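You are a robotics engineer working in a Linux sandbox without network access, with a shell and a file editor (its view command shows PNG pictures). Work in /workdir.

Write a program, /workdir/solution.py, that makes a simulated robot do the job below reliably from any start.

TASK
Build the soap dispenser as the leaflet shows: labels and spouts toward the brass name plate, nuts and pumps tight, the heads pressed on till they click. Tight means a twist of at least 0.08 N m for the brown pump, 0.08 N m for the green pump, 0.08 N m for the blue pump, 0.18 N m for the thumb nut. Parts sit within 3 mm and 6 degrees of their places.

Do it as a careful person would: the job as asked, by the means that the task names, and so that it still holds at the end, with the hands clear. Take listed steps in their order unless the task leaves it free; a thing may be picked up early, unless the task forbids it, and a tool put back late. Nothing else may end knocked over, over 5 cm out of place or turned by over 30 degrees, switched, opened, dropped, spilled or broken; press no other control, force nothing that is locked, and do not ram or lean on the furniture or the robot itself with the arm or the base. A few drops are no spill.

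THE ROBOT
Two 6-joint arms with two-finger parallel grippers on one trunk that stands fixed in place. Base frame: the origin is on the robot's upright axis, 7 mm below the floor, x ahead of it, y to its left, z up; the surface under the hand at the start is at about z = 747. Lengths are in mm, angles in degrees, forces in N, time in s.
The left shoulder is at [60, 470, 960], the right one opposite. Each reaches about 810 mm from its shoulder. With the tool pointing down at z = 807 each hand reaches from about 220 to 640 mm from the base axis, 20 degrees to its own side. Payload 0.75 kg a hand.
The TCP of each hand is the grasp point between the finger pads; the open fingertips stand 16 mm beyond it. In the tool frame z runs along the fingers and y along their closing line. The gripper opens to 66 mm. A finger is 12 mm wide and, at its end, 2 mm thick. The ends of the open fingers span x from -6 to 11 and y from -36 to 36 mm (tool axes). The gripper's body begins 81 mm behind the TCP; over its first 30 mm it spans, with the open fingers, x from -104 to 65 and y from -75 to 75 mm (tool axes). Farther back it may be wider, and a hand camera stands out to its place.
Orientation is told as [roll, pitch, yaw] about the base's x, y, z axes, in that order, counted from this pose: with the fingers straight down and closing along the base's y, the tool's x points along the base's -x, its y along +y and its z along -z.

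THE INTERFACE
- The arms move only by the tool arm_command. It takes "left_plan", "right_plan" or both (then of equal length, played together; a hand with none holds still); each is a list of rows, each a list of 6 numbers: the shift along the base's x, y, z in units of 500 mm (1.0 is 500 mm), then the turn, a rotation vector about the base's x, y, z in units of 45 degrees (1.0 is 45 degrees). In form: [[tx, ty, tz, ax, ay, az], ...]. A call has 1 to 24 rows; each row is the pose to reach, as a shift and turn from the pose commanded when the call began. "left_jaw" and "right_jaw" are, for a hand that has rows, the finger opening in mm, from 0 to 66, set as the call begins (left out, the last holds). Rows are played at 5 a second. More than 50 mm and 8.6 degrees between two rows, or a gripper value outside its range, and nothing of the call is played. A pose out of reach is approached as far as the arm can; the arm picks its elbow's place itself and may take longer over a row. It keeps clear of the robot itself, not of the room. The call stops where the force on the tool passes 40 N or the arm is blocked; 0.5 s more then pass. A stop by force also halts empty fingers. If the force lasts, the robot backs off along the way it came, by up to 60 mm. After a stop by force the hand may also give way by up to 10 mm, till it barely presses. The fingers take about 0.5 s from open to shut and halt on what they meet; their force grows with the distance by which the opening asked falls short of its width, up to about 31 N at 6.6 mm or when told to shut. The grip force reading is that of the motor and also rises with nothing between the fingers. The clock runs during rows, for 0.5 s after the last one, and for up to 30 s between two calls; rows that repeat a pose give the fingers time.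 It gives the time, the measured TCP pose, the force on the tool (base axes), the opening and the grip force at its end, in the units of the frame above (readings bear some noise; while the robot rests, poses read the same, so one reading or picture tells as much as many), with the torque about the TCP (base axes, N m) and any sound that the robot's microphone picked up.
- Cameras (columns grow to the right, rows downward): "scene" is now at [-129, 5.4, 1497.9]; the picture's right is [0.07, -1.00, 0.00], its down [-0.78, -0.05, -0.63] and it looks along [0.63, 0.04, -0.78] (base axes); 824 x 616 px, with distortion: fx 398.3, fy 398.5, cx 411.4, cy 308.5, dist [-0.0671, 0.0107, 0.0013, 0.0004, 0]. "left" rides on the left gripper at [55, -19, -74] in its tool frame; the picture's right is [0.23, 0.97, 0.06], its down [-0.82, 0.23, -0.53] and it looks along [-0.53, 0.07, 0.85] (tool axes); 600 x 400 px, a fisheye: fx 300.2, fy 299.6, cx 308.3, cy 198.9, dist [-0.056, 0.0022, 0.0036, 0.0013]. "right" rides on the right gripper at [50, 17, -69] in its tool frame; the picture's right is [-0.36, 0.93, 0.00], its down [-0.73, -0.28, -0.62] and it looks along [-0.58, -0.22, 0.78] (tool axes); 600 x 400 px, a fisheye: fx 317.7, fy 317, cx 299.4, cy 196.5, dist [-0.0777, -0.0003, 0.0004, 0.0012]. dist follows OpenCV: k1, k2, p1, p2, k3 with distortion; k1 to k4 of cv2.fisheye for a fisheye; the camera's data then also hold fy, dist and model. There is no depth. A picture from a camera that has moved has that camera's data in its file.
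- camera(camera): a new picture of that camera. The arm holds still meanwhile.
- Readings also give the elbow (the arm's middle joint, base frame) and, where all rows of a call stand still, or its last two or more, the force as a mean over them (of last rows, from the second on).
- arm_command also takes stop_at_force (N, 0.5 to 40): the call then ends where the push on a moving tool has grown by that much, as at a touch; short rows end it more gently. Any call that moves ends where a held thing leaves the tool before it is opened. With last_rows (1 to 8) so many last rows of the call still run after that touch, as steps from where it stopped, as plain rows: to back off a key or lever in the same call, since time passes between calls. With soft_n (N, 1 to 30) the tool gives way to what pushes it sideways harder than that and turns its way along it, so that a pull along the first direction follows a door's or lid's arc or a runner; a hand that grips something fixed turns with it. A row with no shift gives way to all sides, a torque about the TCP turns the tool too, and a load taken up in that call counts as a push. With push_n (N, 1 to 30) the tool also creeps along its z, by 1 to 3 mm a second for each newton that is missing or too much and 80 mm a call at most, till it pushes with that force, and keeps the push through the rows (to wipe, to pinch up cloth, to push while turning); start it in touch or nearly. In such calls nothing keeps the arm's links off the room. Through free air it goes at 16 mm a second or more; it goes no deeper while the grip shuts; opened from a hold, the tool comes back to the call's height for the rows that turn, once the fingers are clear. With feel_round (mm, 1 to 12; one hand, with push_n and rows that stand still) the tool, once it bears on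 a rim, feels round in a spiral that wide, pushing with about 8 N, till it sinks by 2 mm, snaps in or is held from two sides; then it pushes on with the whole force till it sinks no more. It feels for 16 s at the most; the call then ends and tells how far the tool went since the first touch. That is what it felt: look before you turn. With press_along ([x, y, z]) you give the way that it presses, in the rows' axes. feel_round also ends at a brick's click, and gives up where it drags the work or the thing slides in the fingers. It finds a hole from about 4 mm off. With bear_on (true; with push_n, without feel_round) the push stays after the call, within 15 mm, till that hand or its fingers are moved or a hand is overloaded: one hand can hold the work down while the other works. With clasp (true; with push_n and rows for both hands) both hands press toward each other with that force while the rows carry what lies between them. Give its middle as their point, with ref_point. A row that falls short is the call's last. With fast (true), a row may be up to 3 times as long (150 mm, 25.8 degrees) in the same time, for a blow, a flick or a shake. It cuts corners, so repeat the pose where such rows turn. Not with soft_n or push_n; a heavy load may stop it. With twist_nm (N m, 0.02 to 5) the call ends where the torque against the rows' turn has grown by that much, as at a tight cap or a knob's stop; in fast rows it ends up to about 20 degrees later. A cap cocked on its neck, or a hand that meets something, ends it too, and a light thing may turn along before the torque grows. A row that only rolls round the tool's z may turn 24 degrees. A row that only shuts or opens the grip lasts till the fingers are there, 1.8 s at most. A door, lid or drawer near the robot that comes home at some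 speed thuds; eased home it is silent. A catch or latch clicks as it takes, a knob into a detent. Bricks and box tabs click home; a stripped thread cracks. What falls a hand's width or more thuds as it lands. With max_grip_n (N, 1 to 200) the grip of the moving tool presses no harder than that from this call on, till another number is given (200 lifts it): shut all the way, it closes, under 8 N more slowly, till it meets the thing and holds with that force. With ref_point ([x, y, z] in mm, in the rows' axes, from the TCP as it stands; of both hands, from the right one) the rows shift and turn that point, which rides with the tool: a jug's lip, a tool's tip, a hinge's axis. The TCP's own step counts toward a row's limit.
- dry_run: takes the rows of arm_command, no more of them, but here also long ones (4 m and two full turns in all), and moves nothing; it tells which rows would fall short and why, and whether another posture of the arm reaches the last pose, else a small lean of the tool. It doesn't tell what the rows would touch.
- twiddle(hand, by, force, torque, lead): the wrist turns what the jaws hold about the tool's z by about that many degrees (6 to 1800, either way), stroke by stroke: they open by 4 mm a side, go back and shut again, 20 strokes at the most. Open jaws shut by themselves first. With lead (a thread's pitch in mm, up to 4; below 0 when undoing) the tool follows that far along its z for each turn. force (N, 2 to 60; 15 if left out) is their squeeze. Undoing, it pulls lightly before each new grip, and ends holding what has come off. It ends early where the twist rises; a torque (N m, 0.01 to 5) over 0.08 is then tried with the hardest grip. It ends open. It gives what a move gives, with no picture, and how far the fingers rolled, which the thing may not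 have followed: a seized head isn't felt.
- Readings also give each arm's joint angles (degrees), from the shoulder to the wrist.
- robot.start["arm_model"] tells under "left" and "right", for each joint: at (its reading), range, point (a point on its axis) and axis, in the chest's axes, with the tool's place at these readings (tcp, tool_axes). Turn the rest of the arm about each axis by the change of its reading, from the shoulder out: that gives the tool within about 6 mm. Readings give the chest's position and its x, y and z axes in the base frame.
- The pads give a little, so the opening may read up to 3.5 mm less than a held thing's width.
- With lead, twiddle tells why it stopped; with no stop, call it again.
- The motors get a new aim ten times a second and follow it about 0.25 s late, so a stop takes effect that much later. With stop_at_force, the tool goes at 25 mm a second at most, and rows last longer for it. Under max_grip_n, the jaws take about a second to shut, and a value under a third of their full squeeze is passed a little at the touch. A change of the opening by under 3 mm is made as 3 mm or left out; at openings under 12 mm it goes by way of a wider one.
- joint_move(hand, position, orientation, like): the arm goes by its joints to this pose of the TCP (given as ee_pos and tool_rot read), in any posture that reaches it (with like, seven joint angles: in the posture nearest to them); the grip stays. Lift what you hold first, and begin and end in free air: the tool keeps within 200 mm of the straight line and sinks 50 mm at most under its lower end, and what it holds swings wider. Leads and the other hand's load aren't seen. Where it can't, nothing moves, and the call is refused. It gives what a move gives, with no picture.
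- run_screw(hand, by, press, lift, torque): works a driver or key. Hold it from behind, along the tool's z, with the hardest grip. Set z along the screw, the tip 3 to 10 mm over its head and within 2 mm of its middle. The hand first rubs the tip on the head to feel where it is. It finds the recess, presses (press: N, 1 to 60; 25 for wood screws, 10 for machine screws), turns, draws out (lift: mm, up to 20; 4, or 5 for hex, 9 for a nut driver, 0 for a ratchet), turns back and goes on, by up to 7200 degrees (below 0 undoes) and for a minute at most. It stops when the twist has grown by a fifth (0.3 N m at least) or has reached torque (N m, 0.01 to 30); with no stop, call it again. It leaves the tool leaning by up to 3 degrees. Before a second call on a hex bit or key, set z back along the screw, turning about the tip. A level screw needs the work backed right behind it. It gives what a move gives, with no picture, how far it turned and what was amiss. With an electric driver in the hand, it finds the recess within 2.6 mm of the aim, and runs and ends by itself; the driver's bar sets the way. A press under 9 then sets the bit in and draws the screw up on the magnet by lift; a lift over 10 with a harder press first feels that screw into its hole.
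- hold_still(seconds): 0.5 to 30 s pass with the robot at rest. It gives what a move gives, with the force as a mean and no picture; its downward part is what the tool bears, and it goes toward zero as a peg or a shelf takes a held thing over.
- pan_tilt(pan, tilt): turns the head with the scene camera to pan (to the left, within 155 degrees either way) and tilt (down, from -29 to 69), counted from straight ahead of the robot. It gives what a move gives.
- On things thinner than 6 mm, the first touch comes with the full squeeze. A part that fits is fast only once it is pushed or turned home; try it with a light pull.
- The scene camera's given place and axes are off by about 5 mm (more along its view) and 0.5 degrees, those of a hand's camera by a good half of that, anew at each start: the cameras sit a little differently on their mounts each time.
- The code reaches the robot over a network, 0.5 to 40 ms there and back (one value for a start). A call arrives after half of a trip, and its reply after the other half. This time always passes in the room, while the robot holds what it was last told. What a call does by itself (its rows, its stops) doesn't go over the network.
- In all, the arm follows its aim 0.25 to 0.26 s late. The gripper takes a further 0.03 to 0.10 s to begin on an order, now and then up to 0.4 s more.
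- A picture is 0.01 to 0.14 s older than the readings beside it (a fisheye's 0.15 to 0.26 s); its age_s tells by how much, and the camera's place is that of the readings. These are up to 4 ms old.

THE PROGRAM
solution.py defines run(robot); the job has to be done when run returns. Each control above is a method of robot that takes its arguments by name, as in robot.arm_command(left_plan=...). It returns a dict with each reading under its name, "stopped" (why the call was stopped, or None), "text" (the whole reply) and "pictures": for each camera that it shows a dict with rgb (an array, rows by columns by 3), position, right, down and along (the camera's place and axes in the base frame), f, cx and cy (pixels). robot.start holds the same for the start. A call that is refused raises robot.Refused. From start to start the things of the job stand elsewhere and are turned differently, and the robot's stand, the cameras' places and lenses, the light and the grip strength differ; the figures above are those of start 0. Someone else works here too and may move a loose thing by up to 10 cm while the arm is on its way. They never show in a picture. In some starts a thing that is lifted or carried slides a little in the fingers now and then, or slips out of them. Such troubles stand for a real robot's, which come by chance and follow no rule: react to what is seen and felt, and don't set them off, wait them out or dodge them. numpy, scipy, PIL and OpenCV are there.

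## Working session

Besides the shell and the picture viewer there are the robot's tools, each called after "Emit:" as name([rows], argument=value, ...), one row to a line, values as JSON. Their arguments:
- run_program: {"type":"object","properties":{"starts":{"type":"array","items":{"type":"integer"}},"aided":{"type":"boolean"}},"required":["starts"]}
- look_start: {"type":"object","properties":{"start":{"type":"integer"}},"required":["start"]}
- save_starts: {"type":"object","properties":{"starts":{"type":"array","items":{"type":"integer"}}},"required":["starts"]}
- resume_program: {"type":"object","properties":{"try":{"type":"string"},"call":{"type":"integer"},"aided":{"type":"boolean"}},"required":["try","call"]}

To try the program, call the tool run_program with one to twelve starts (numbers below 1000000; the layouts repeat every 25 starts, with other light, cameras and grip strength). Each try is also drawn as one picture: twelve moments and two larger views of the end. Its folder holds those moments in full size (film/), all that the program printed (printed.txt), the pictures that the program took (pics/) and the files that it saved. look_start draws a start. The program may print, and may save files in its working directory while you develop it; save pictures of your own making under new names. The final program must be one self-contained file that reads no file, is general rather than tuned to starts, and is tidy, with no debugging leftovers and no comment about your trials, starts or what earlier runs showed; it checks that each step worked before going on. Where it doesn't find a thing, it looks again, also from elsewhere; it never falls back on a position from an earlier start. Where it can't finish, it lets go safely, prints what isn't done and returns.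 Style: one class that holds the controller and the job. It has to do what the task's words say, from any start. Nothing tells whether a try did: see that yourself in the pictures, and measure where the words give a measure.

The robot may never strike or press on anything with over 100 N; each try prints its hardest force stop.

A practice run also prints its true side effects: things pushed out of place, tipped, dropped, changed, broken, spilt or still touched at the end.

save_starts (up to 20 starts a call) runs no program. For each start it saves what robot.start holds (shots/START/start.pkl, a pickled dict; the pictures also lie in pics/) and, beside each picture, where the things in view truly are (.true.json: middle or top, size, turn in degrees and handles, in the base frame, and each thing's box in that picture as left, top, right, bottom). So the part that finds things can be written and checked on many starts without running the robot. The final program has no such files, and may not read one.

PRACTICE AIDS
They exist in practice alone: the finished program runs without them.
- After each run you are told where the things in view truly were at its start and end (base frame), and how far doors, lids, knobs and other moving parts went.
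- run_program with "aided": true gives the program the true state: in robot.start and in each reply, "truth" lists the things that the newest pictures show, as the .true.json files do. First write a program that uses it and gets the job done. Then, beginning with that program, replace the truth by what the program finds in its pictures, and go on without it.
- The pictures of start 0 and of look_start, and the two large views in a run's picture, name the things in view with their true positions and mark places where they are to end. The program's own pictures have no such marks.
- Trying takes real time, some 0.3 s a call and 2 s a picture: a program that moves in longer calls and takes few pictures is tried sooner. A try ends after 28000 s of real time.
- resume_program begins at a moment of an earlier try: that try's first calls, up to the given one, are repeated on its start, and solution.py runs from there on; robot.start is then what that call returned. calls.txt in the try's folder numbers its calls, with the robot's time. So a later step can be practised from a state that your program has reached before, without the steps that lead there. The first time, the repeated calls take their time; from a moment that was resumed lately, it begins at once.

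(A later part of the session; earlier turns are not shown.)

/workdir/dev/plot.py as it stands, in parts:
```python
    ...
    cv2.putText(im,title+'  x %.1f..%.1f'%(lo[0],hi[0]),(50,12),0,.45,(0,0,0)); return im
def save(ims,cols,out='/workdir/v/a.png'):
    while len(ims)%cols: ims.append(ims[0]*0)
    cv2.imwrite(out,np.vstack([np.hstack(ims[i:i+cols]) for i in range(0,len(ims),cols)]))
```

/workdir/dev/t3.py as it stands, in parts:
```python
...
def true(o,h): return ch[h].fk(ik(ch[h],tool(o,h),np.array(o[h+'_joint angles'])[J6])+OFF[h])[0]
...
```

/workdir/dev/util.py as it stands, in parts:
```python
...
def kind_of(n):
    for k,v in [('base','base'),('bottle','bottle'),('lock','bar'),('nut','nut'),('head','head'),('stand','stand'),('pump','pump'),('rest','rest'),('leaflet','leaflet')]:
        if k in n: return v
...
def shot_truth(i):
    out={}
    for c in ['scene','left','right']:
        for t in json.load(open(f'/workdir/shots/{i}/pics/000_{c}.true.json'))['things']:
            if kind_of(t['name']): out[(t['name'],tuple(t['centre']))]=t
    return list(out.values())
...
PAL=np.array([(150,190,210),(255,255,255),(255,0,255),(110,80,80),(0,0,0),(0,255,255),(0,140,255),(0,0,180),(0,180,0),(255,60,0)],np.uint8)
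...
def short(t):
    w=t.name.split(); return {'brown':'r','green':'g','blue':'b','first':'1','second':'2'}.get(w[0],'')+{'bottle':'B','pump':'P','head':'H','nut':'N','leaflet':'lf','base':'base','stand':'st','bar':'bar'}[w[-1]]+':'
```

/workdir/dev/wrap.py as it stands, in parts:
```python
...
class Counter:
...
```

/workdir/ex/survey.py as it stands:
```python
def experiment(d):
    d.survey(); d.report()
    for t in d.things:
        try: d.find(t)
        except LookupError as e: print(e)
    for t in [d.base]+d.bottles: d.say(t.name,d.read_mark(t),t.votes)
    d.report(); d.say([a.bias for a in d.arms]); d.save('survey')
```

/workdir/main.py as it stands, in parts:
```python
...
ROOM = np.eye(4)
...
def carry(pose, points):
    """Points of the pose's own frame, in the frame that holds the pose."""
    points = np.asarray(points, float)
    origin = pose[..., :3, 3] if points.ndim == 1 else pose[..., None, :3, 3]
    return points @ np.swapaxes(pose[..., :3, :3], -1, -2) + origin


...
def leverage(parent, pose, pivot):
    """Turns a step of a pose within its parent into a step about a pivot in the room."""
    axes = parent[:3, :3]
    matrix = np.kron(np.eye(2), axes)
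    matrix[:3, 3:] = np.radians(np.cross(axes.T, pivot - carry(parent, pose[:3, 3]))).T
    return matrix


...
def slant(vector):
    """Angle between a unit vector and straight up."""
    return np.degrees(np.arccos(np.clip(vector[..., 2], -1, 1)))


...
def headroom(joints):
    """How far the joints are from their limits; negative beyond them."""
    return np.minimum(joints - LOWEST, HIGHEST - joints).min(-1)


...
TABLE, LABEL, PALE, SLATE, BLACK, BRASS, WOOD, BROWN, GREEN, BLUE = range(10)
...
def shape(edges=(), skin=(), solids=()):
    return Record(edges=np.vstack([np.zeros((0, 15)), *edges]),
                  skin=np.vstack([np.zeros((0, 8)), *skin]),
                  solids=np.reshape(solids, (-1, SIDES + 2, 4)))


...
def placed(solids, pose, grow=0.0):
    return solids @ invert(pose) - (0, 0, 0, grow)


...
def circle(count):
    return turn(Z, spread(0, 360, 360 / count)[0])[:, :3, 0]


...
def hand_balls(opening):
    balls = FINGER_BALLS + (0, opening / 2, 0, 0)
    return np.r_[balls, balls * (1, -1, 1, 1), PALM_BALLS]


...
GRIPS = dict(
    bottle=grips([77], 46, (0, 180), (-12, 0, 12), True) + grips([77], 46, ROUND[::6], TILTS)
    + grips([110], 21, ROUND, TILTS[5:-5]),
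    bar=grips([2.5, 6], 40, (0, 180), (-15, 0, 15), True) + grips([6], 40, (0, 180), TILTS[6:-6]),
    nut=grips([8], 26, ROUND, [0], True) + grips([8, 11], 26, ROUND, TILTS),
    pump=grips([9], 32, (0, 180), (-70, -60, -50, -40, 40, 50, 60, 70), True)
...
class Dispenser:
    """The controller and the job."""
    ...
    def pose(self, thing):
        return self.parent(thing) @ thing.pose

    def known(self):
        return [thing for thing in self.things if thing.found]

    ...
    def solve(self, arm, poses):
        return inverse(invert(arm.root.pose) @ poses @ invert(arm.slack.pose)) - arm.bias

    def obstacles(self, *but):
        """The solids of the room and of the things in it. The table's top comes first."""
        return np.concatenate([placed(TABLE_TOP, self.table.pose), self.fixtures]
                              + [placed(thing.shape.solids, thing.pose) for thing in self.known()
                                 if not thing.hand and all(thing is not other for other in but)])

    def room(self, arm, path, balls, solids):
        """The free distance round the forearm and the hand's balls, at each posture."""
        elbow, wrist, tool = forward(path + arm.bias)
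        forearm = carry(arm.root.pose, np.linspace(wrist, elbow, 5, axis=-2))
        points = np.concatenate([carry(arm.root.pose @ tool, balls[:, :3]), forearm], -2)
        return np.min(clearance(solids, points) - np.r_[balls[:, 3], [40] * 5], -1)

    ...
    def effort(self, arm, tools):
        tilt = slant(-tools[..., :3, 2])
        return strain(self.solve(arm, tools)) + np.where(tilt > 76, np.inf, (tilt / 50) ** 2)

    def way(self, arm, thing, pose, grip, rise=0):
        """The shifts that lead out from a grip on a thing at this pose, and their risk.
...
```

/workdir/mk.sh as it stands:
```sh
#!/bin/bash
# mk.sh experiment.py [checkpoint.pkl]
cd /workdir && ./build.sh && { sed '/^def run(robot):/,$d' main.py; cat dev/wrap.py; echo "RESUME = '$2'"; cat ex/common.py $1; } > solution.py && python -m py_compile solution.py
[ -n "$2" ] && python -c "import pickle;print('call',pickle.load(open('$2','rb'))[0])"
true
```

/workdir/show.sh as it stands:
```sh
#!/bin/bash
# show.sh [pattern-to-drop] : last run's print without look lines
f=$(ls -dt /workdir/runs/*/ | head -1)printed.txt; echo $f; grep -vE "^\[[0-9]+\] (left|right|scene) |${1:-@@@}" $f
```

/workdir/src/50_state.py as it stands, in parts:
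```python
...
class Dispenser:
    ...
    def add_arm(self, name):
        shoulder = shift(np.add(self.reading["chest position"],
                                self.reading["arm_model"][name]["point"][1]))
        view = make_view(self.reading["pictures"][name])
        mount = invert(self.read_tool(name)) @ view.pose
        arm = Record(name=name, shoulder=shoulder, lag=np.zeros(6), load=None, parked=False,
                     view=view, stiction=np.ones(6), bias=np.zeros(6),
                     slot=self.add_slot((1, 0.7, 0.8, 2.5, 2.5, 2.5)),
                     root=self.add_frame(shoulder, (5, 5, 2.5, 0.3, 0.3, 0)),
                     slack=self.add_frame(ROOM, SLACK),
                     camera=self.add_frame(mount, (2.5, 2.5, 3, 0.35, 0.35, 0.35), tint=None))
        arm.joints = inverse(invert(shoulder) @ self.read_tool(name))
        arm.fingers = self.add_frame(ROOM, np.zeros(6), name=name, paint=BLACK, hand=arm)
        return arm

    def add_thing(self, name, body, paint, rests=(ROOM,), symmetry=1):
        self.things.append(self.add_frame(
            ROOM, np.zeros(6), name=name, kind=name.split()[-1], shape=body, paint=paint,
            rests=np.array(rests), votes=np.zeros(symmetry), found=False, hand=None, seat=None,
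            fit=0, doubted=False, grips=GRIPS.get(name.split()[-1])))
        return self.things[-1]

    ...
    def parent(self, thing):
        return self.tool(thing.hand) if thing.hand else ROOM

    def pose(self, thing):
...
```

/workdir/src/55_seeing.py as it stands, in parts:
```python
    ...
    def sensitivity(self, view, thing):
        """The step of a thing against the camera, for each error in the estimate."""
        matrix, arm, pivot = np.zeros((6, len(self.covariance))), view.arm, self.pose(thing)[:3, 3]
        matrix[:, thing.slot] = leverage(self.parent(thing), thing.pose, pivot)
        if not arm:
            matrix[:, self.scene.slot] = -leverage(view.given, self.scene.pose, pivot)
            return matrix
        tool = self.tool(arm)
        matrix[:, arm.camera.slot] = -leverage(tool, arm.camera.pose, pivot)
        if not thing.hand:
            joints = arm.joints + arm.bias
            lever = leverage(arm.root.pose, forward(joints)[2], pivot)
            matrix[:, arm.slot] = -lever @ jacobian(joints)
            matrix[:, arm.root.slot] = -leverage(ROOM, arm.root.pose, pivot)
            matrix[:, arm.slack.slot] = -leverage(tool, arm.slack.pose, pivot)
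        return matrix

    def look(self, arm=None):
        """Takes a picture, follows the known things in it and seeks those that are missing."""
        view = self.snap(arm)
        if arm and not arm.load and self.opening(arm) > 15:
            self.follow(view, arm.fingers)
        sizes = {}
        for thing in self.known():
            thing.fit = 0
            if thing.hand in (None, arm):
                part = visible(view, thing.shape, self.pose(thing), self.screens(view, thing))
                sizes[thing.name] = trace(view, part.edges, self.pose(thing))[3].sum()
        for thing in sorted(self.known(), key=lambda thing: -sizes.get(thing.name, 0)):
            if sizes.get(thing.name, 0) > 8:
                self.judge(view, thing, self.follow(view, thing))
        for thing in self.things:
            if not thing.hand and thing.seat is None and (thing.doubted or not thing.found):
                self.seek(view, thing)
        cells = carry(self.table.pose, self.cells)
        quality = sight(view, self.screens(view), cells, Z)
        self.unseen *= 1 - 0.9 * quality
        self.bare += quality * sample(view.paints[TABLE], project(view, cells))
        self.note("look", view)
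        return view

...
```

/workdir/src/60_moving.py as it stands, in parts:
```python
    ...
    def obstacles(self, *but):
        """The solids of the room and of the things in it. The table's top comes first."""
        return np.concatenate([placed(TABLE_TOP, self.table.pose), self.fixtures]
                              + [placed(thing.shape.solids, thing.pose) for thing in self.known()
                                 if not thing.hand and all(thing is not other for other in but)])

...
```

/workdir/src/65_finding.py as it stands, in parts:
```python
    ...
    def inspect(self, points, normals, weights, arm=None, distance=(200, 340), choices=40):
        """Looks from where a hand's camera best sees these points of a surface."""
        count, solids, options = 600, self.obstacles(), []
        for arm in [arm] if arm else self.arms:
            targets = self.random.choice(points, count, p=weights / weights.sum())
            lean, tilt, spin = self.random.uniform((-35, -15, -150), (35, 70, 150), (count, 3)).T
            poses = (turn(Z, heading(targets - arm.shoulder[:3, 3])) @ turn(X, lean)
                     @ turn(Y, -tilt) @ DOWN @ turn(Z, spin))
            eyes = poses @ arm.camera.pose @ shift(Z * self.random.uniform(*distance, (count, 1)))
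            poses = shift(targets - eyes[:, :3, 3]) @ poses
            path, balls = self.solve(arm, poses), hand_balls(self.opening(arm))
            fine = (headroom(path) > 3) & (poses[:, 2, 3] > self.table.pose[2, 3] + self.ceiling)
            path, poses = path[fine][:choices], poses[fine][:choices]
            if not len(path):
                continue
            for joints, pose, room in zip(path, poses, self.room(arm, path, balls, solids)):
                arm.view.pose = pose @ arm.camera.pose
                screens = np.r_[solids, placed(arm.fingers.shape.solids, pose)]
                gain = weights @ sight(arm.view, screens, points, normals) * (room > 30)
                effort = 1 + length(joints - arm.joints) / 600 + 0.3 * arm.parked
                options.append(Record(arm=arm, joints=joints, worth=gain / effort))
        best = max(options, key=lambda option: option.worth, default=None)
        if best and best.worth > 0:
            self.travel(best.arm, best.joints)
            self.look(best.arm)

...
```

Emit:
resume_program(try="021_start0", call=445, aided=true)

```text
start 0: the program ran to its end; ended at 609 s after 13 calls; force stops 0; side effects: none; picture: runs/024_start0/film.png
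truly, at the start (base frame, mm): dispenser base middle [348.0, 108.0, 808.0], turned -5.0 degrees; brown bottle middle [417.0, 459.0, 808.0], turned 147.0 degrees; green bottle middle [421.0, 290.0, 808.0], turned -147.0 degrees; blue bottle middle [572.0, 447.0, 808.0], turned -36.0 degrees; lock bar middle [282.0, 335.0, 764.0], turned 100.0 degrees; brown pump middle [465.0, -198.0, 763.0], turned -68.0 degrees; brown pump head middle [305.0, -47.0, 757.0], turned -154.0 degrees; green pump middle [419.0, -451.0, 763.0], turned -59.0 degrees; green pump head middle [502.0, -112.0, 757.0], turned 89.0 degrees; blue pump middle [446.0, 5.0, 763.0], turned -32.0 degrees; blue pump head middle [374.0, -153.0, 757.0], turned -75.0 degrees; thumb nut middle [256.0, -210.0, 755.0], turned -4.0 degrees; thumb nut middle [597.0, -96.0, 755.0], turned -38.0 degrees; pump stand middle [560.0, -246.0, 802.0], turned -70.0 degrees; bar rest middle [284.0, 331.0, 754.0], turned -79.0 degrees; leaflet middle [654.0, 155.0, 879.0], turned -82.0 degrees
truly, at the end (base frame, mm): dispenser base middle [348.0, 109.0, 808.0], turned -5.0 degrees; brown bottle middle [286.0, 114.0, 820.0], turned -5.0 degrees; green bottle middle [347.0, 109.0, 820.0], turned -5.0 degrees; blue bottle middle [409.0, 103.0, 820.0], turned -5.0 degrees; lock bar middle [347.0, 111.0, 857.0], turned 175.0 degrees; brown pump middle [465.0, -198.0, 763.0], turned -68.0 degrees; brown pump head middle [305.0, -47.0, 757.0], turned -154.0 degrees; green pump middle [419.0, -451.0, 763.0], turned -59.0 degrees; green pump head middle [502.0, -112.0, 757.0], turned 89.0 degrees; blue pump middle [446.0, 5.0, 763.0], turned -32.0 degrees; blue pump head middle [374.0, -153.0, 757.0], turned -75.0 degrees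; thumb nut middle [232.0, 120.0, 868.0], turned -116.0 degrees; thumb nut middle [597.0, -96.0, 755.0], turned -38.0 degrees; bar rest middle [283.0, 331.0, 754.0], turned -79.0 degrees; leaflet middle [654.0, 155.0, 879.0], turned -82.0 degrees
[446] grip -159.8 lag -0.3 tw 33 [-0.6 -0.3 18. ] 24.7 [([232.0, 119.0, 869.0], 13.0, 0)] [348.0, 109.0, 808.0]
[447] arm_command stopped: stopped in row 11 (left hand): the torque grew by the amount asked; the commanded pose is now the measured one
[447] run -29.4 lag -0.0 tw 159 [-2.2  0.2 18. ] 24.5 [([232.0, 119.0, 868.0], -111.0, 0)] [348.0, 109.0, 808.0]
[448] step -29.4 lag 1.5 tw -12 [-2.2  0.2 17.9] 24.3 [([232.0, 119.0, 868.0], -111.0, 0)] [348.0, 109.0, 808.0]
[449] step -29.0 lag 2.6 tw -177 [-2.2  0.2 17.9] 24.3 [([232.0, 119.0, 868.0], -112.0, 0)] [348.0, 109.0, 808.0]
[450] step -27.5 lag 2.6 tw -187 [-2.2  0.3 17.9] 24.3 [([232.0, 119.0, 868.0], -113.0, 0)] [348.0, 109.0, 808.0]
[451] step -26.2 lag 2.9 tw -187 [-2.3  0.3 17.8] 24.3 [([232.0, 119.0, 868.0], -114.0, 0)] [348.0, 109.0, 808.0]
[452] step -24.7 lag 2.8 tw -233 [-2.5  0.4 17.8] 24.5 [([232.0, 119.0, 868.0], -114.0, 0)] [348.0, 109.0, 808.0]
[453] step -23.3 lag 3.0 tw -223 [-2.5  0.4 17.8] 24.5 [([232.0, 119.0, 868.0], -115.0, 0)] [348.0, 109.0, 808.0]
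[454] step -22.2 lag 3.3 tw -213 [-2.5  0.4 17.8] 24.5 [([232.0, 119.0, 868.0], -116.0, 0)] [348.0, 109.0, 808.0]
[455] step -20.7 lag 3.3 tw -284 [-2.6  0.5 17.7] 24.5 [([232.0, 119.0, 868.0], -116.0, 0)] [348.0, 109.0, 808.0]
[456] open -20.7 lag 3.3 tw 35 [-2.7  0.6 17.7] 38.4 [([232.0, 120.0, 868.0], -116.0, 0)] [348.0, 109.0, 808.0]
[458]   jump lock bar [33.22  0.79 -1.45 -0.58  0.27  0.39  0.69]
[458] left lf:86 base:81 st:59 bar:81 rB:71 gB:80 rP:35 bP:67 gH:68 1N:70 2N:84
Traceback (most recent call last):
  File "solution.py", line 1481, in run
    experiment(d)
    ~~~~~~~~~~^^^
  File "solution.py", line 1550, in experiment
    a,seat=hover(d,t,d.base.pose@shift((62,0,120))@turn(Z,np.arange(0,360,15.)),135)
           ~~~~~^^^^^^^^^^^^^^^^^^^^^^^^^^^^^^^^^^^^^^^^^^^^^^^^^^^^^^^^^^^^^^^^^^^^
  File "solution.py", line 1526, in hover
    m=bring(d,t,goals,rise); a=m.arm
  File "solution.py", line 1493, in bring
    m=d.plan_relay(t,goals); d.say('relay',t.name,m.arm.name,m.cost,m.goal[:3,3],d.solve(m.arm,t.pose@m.grip.pose))
                                                  ^^^^^
AttributeError: 'NoneType' object has no attribute 'arm'
[458] checkpoint crash
calls 458 real 30 sim 608.9
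```

```bash
cd /workdir && ./show.sh | cut -c1-220 | head -40
```

```text
/workdir/runs/024_start0/printed.txt
[446] grip -159.8 lag -0.3 tw 33 [-0.6 -0.3 18. ] 24.7 [([232.0, 119.0, 869.0], 13.0, 0)] [348.0, 109.0, 808.0]
[447] arm_command stopped: stopped in row 11 (left hand): the torque grew by the amount asked; the commanded pose is now the measured one
[447] run -29.4 lag -0.0 tw 159 [-2.2  0.2 18. ] 24.5 [([232.0, 119.0, 868.0], -111.0, 0)] [348.0, 109.0, 808.0]
[448] step -29.4 lag 1.5 tw -12 [-2.2  0.2 17.9] 24.3 [([232.0, 119.0, 868.0], -111.0, 0)] [348.0, 109.0, 808.0]
[449] step -29.0 lag 2.6 tw -177 [-2.2  0.2 17.9] 24.3 [([232.0, 119.0, 868.0], -112.0, 0)] [348.0, 109.0, 808.0]
[450] step -27.5 lag 2.6 tw -187 [-2.2  0.3 17.9] 24.3 [([232.0, 119.0, 868.0], -113.0, 0)] [348.0, 109.0, 808.0]
[451] step -26.2 lag 2.9 tw -187 [-2.3  0.3 17.8] 24.3 [([232.0, 119.0, 868.0], -114.0, 0)] [348.0, 109.0, 808.0]
[452] step -24.7 lag 2.8 tw -233 [-2.5  0.4 17.8] 24.5 [([232.0, 119.0, 868.0], -114.0, 0)] [348.0, 109.0, 808.0]
[453] step -23.3 lag 3.0 tw -223 [-2.5  0.4 17.8] 24.5 [([232.0, 119.0, 868.0], -115.0, 0)] [348.0, 109.0, 808.0]
[454] step -22.2 lag 3.3 tw -213 [-2.5  0.4 17.8] 24.5 [([232.0, 119.0, 868.0], -116.0, 0)] [348.0, 109.0, 808.0]
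[455] step -20.7 lag 3.3 tw -284 [-2.6  0.5 17.7] 24.5 [([232.0, 119.0, 868.0], -116.0, 0)] [348.0, 109.0, 808.0]
[456] open -20.7 lag 3.3 tw 35 [-2.7  0.6 17.7] 38.4 [([232.0, 120.0, 868.0], -116.0, 0)] [348.0, 109.0, 808.0]
[458]   jump lock bar [33.22  0.79 -1.45 -0.58  0.27  0.39  0.69]
Traceback (most recent call last):
  File "solution.py", line 1481, in run
    experiment(d)
    ~~~~~~~~~~^^^
  File "solution.py", line 1550, in experiment
    a,seat=hover(d,t,d.base.pose@shift((62,0,120))@turn(Z,np.arange(0,360,15.)),135)
           ~~~~~^^^^^^^^^^^^^^^^^^^^^^^^^^^^^^^^^^^^^^^^^^^^^^^^^^^^^^^^^^^^^^^^^^^^
  File "solution.py", line 1526, in hover
    m=bring(d,t,goals,rise); a=m.arm
  File "solution.py", line 1493, in bring
    m=d.plan_relay(t,goals); d.say('relay',t.name,m.arm.name,m.cost,m.goal[:3,3],d.solve(m.arm,t.pose@m.grip.pose))
                                                  ^^^^^
AttributeError: 'NoneType' object has no attribute 'arm'
[458] checkpoint crash
calls 458 real 30 sim 608.9
```

```bash
cd /workdir && cat >> dev/util.py <<'EOF'
def load(path):
    n,truth,state=pickle.load(open(path if path[0]=='/' else f'/workdir/runs/{path}','rb'))
    d=Dispenser.__new__(Dispenser); vars(d).update(state)
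    for t in d.things: t.grips=GRIPS.get(t.kind)
    return d,truth
def topmap(d,path='/workdir/v/a.png',extra=(),S=.8):
    W,H=int(1500*S),int(900*S); im=np.full((H,W,3),255,np.uint8)
    px=lambda p:(int((750-p[1])*S),int((900-p[0])*S))
    for c,b in zip(d.cells,d.bare): cv2.circle(im,px(c),int(7*S),(200,235,245) if b>.3 else (200,200,200) if b<-.3 else (245,245,245),-1)
    for a in d.arms: cv2.circle(im,px(a.shoulder[:3,3]),int(555*S),(0,200,0)); cv2.circle(im,px(a.shoulder[:3,3]),8,(0,0,0),-1); cv2.circle(im,px(d.tool(a)[:3,3]),6,(0,0,255),2)
    for t in d.known():
        P=d.pose(t); sk=t.shape.skin; pts=carry(P,sk[:,:3])
        for i in np.argsort(pts[:,2]): cv2.circle(im,px(pts[i]),2,[int(v) for v in PAL[int(sk[i,7])]*.9],-1)
        cv2.putText(im,short(t),px(P[:3,3]),0,.4,(0,0,0))
    for p in extra: cv2.circle(im,px(p),2,(0,0,255),-1)
    cv2.imwrite(path,im)
EOF
cd dev && cat > t17.py <<'EOF'
from util import *
d,_=load('024_start0/crash.pkl'); t=d.pumps[2]
topmap(d); print(t.pose, d.table.pose[2,3])
P=np.array([g.pose for g in t.grips])
for a in d.arms:
    e=d.effort(a,t.pose@P)
    for g,x in zip(t.grips,e):
        if np.isfinite(x):
            tool=t.pose@g.pose; q=d.solve(a,tool[None]); b=hand_balls(g.jaw); o=d.obstacles(t)
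            print(a.name,g.final,round(slant(-g.pose[:3,2])),round(x,1),q[0].round(),d.room(a,q,b,o[:1]),d.room(a,q,b,o[1:]),d.room(a,q,b,placed(t.shape.solids,t.pose)),d.way(a,t,t.pose,g) is not None)
EOF
python t17.py
```

```text
[[  0.01  -0.54  -0.84 422.4 ]
 [ -0.    -0.84   0.54  20.26]
 [ -1.    -0.    -0.   758.92]
 [  0.     0.     0.     1.  ]] 743.7017472948082
left True 70 0.5 [-54.  56.  70.  12.  37. 147.] [9.99] [-37.86] [7.59] False
left True 60 0.9 [-55.  53.  79.  30.  23. 128.] [9.49] [-48.63] [7.56] False
left True 50 2.2 [-57.  52.  86.  77.  17.  81.] [9.15] [-49.78] [7.87] False
left True 40 2.8 [-58.  54.  92. 120.  24.  37.] [-11.48] [-48.61] [7.76] False
left True 40 2.9 [ -58.   53.   91.  119.   24. -141.] [7.6] [-40.28] [7.72] False
left True 50 2.1 [-57.  52.  86.  74.  17. -96.] [8.01] [-28.52] [7.57] False
left True 60 0.8 [-55.  53.  78.  29.  24. -51.] [8.61] [-25.81] [7.49] False
left True 70 0.3 [-54.  56.  68.  11.  38. -32.] [9.38] [-21.89] [7.73] False
left False 90 0.8 [-51.  68.  42.  -1.  70. 159.] [11.36] [-19.49] [7.96] False
left False 75 0.5 [-53.  58.  64.   7.  45. 152.] [10.29] [-33.65] [7.74] False
left False 60 0.9 [-55.  53.  79.  30.  23. 128.] [9.49] [-48.63] [7.56] False
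left False 45 2.5 [-57.  53.  89. 103.  19.  55.] [2.48] [-48.87] [7.82] False
left False 30 3.4 [-59.  57.  95. 136.  38.  20.] [-39.34] [-50.18] [7.63] False
left False 15 4.6 [-61.  64.  95. 145.  59.  10.] [-79.45] [-54.15] [7.42] False
left False 30 4.0 [ -59.   56.   95.  136.   37. -160.] [-3.51] [-46.43] [7.73] False
left False 45 2.6 [ -57.   53.   89.  101.   19. -123.] [7.78] [-35.24] [7.7] False
left False 60 0.8 [-55.  53.  78.  29.  24. -51.] [8.61] [-25.81] [7.49] False
left False 75 0.2 [-53.  58.  63.   7.  46. -28.] [9.82] [-23.33] [7.85] False
left False 90 0.3 [-51.  69.  40.  -1.  71. -21.] [11.35] [-19.4] [7.96] False
```

View /workdir/v/a.png

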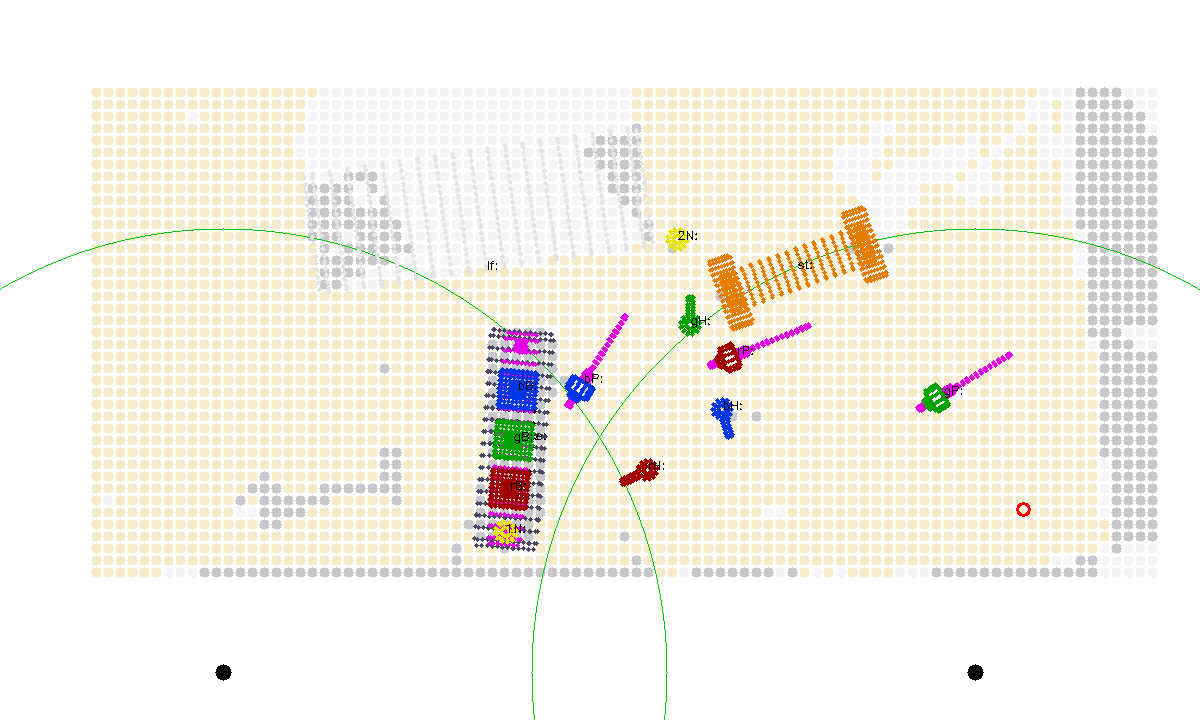

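```bash
cd /workdir/dev && python - <<'EOF'
from util import *
t=json.load(open('/workdir/shots/0/pics/000_scene.true.json'))
print(t.keys()); 
for x in t['things']:
    if 'blue' in x['name'] or 'rest' in x['name'] or 'base' in x['name']: print(x)
print({k:v for k,v in t.items() if k!='things'})
import collections
print(collections.Counter((kind_of(t['name']),t['tilt']) for i in range(25) for t in shot_truth(i)))
print([len(shot_truth(i)) for i in range(28)])
EOF
ls /workdir/shots/0 /workdir/shots/0/pics; sed -n 1,40p t12.py
```

```text
dict_keys(['time_s', 'things'])
{'name': 'dispenser base', 'centre': [348.0, 108.0, 808.0], 'size': [270.0, 78.0, 122.0], 'yaw': -5.0, 'tilt': 0, 'foot_top_z': [747.0, 868.0], 'box': [346, 276, 406, 407]}
{'name': 'blue bottle', 'centre': [572.0, 447.0, 808.0], 'size': [48.0, 48.0, 122.0], 'yaw': -36.0, 'tilt': 0, 'foot_top_z': [747.0, 869.0], 'box': [240, 234, 274, 280]}
{'name': 'blue pump', 'centre': [446.0, 5.0, 763.0], 'size': [32.0, 32.0, 134.0], 'yaw': -32.0, 'tilt': 90, 'foot_top_z': [747.0, 779.0], 'box': [410, 298, 444, 335]}
{'name': 'blue pump head', 'centre': [374.0, -153.0, 757.0], 'size': [25.0, 48.0, 20.0], 'yaw': -75.0, 'tilt': 0, 'foot_top_z': [747.0, 767.0], 'box': [489, 336, 503, 356]}
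{'name': 'bar rest', 'centre': [284.0, 331.0, 754.0], 'size': [172.0, 70.0, 14.0], 'yaw': -79.0, 'tilt': 0, 'foot_top_z': [747.0, 761.0], 'box': [229, 350, 314, 390]}
{'time_s': 0.0}
Counter({('bottle', 0): 75, ('head', 0): 75, ('pump', 90): 74, ('nut', 0): 50, ('base', 0): 25, ('bar', 0): 25, ('stand', 0): 25, ('rest', 0): 24, ('leaflet', 0): 7})
[16, 15, 15, 15, 16, 15, 16, 15, 15, 15, 14, 15, 14, 16, 15, 15, 15, 16, 16, 15, 16, 15, 15, 15, 15, 16, 15, 15]
/workdir/shots/0:
pics
start.pkl

/workdir/shots/0/pics:
000_left.json
000_left.png
000_left.true.json
000_right.json
000_right.png
000_right.true.json
000_scene.json
000_scene.png
000_scene.true.json
import sys; from plot import *
R=np.load(sys.argv[1])
save([panel([R[:,j]-R[:,6+j],R[:,j]-R[:,12+j]],title=f'lag j{j}') for j in range(6)],3)
```

```bash
cd /workdir && python - <<'EOF'
def sub(p,a,b,n=1):
    s=open(p).read(); assert s.count(a)>=1,(p,a); open(p,'w').write(s.replace(a,b) if n==0 else s.replace(a,b,n))
sub('src/50_state.py','found=False, hand=None, seat=None,\n            fit=0,','found=False, hand=None, mounted=False,\n            fit=0,')
sub('src/50_state.py','''        return self.tool(thing.hand) if thing.hand else ROOM
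''','''        """The frame that holds a thing's pose: a tool, the base or the room."""
        return self.tool(thing.hand) if thing.hand else self.base.pose if thing.mounted else ROOM
''')
sub('src/50_state.py','paint=BLACK, hand=arm)','paint=BLACK, hand=arm,\n                                     mounted=False)')
sub('src/55_seeing.py','''        if not arm:
            matrix[:, self.scene.slot]''','''        if thing.mounted:
            matrix[:, self.base.slot] = leverage(ROOM, self.base.pose, pivot)
        if not arm:
            matrix[:, self.scene.slot]''')
sub('src/55_seeing.py','if not thing.hand and thing.seat is None and','if not thing.hand and not thing.mounted and')
sub('src/60_moving.py','''+ [placed(thing.shape.solids, thing.pose) for thing in self.known()
''','''+ [placed(thing.shape.solids, self.pose(thing))
                                 for thing in self.known()
''')
sub('src/65_finding.py','fine = (headroom(path) > 3) &','fine = (headroom(path) > 8) &')
EOF
./mk.sh ex/survey.py
```

```text
(no output)
```

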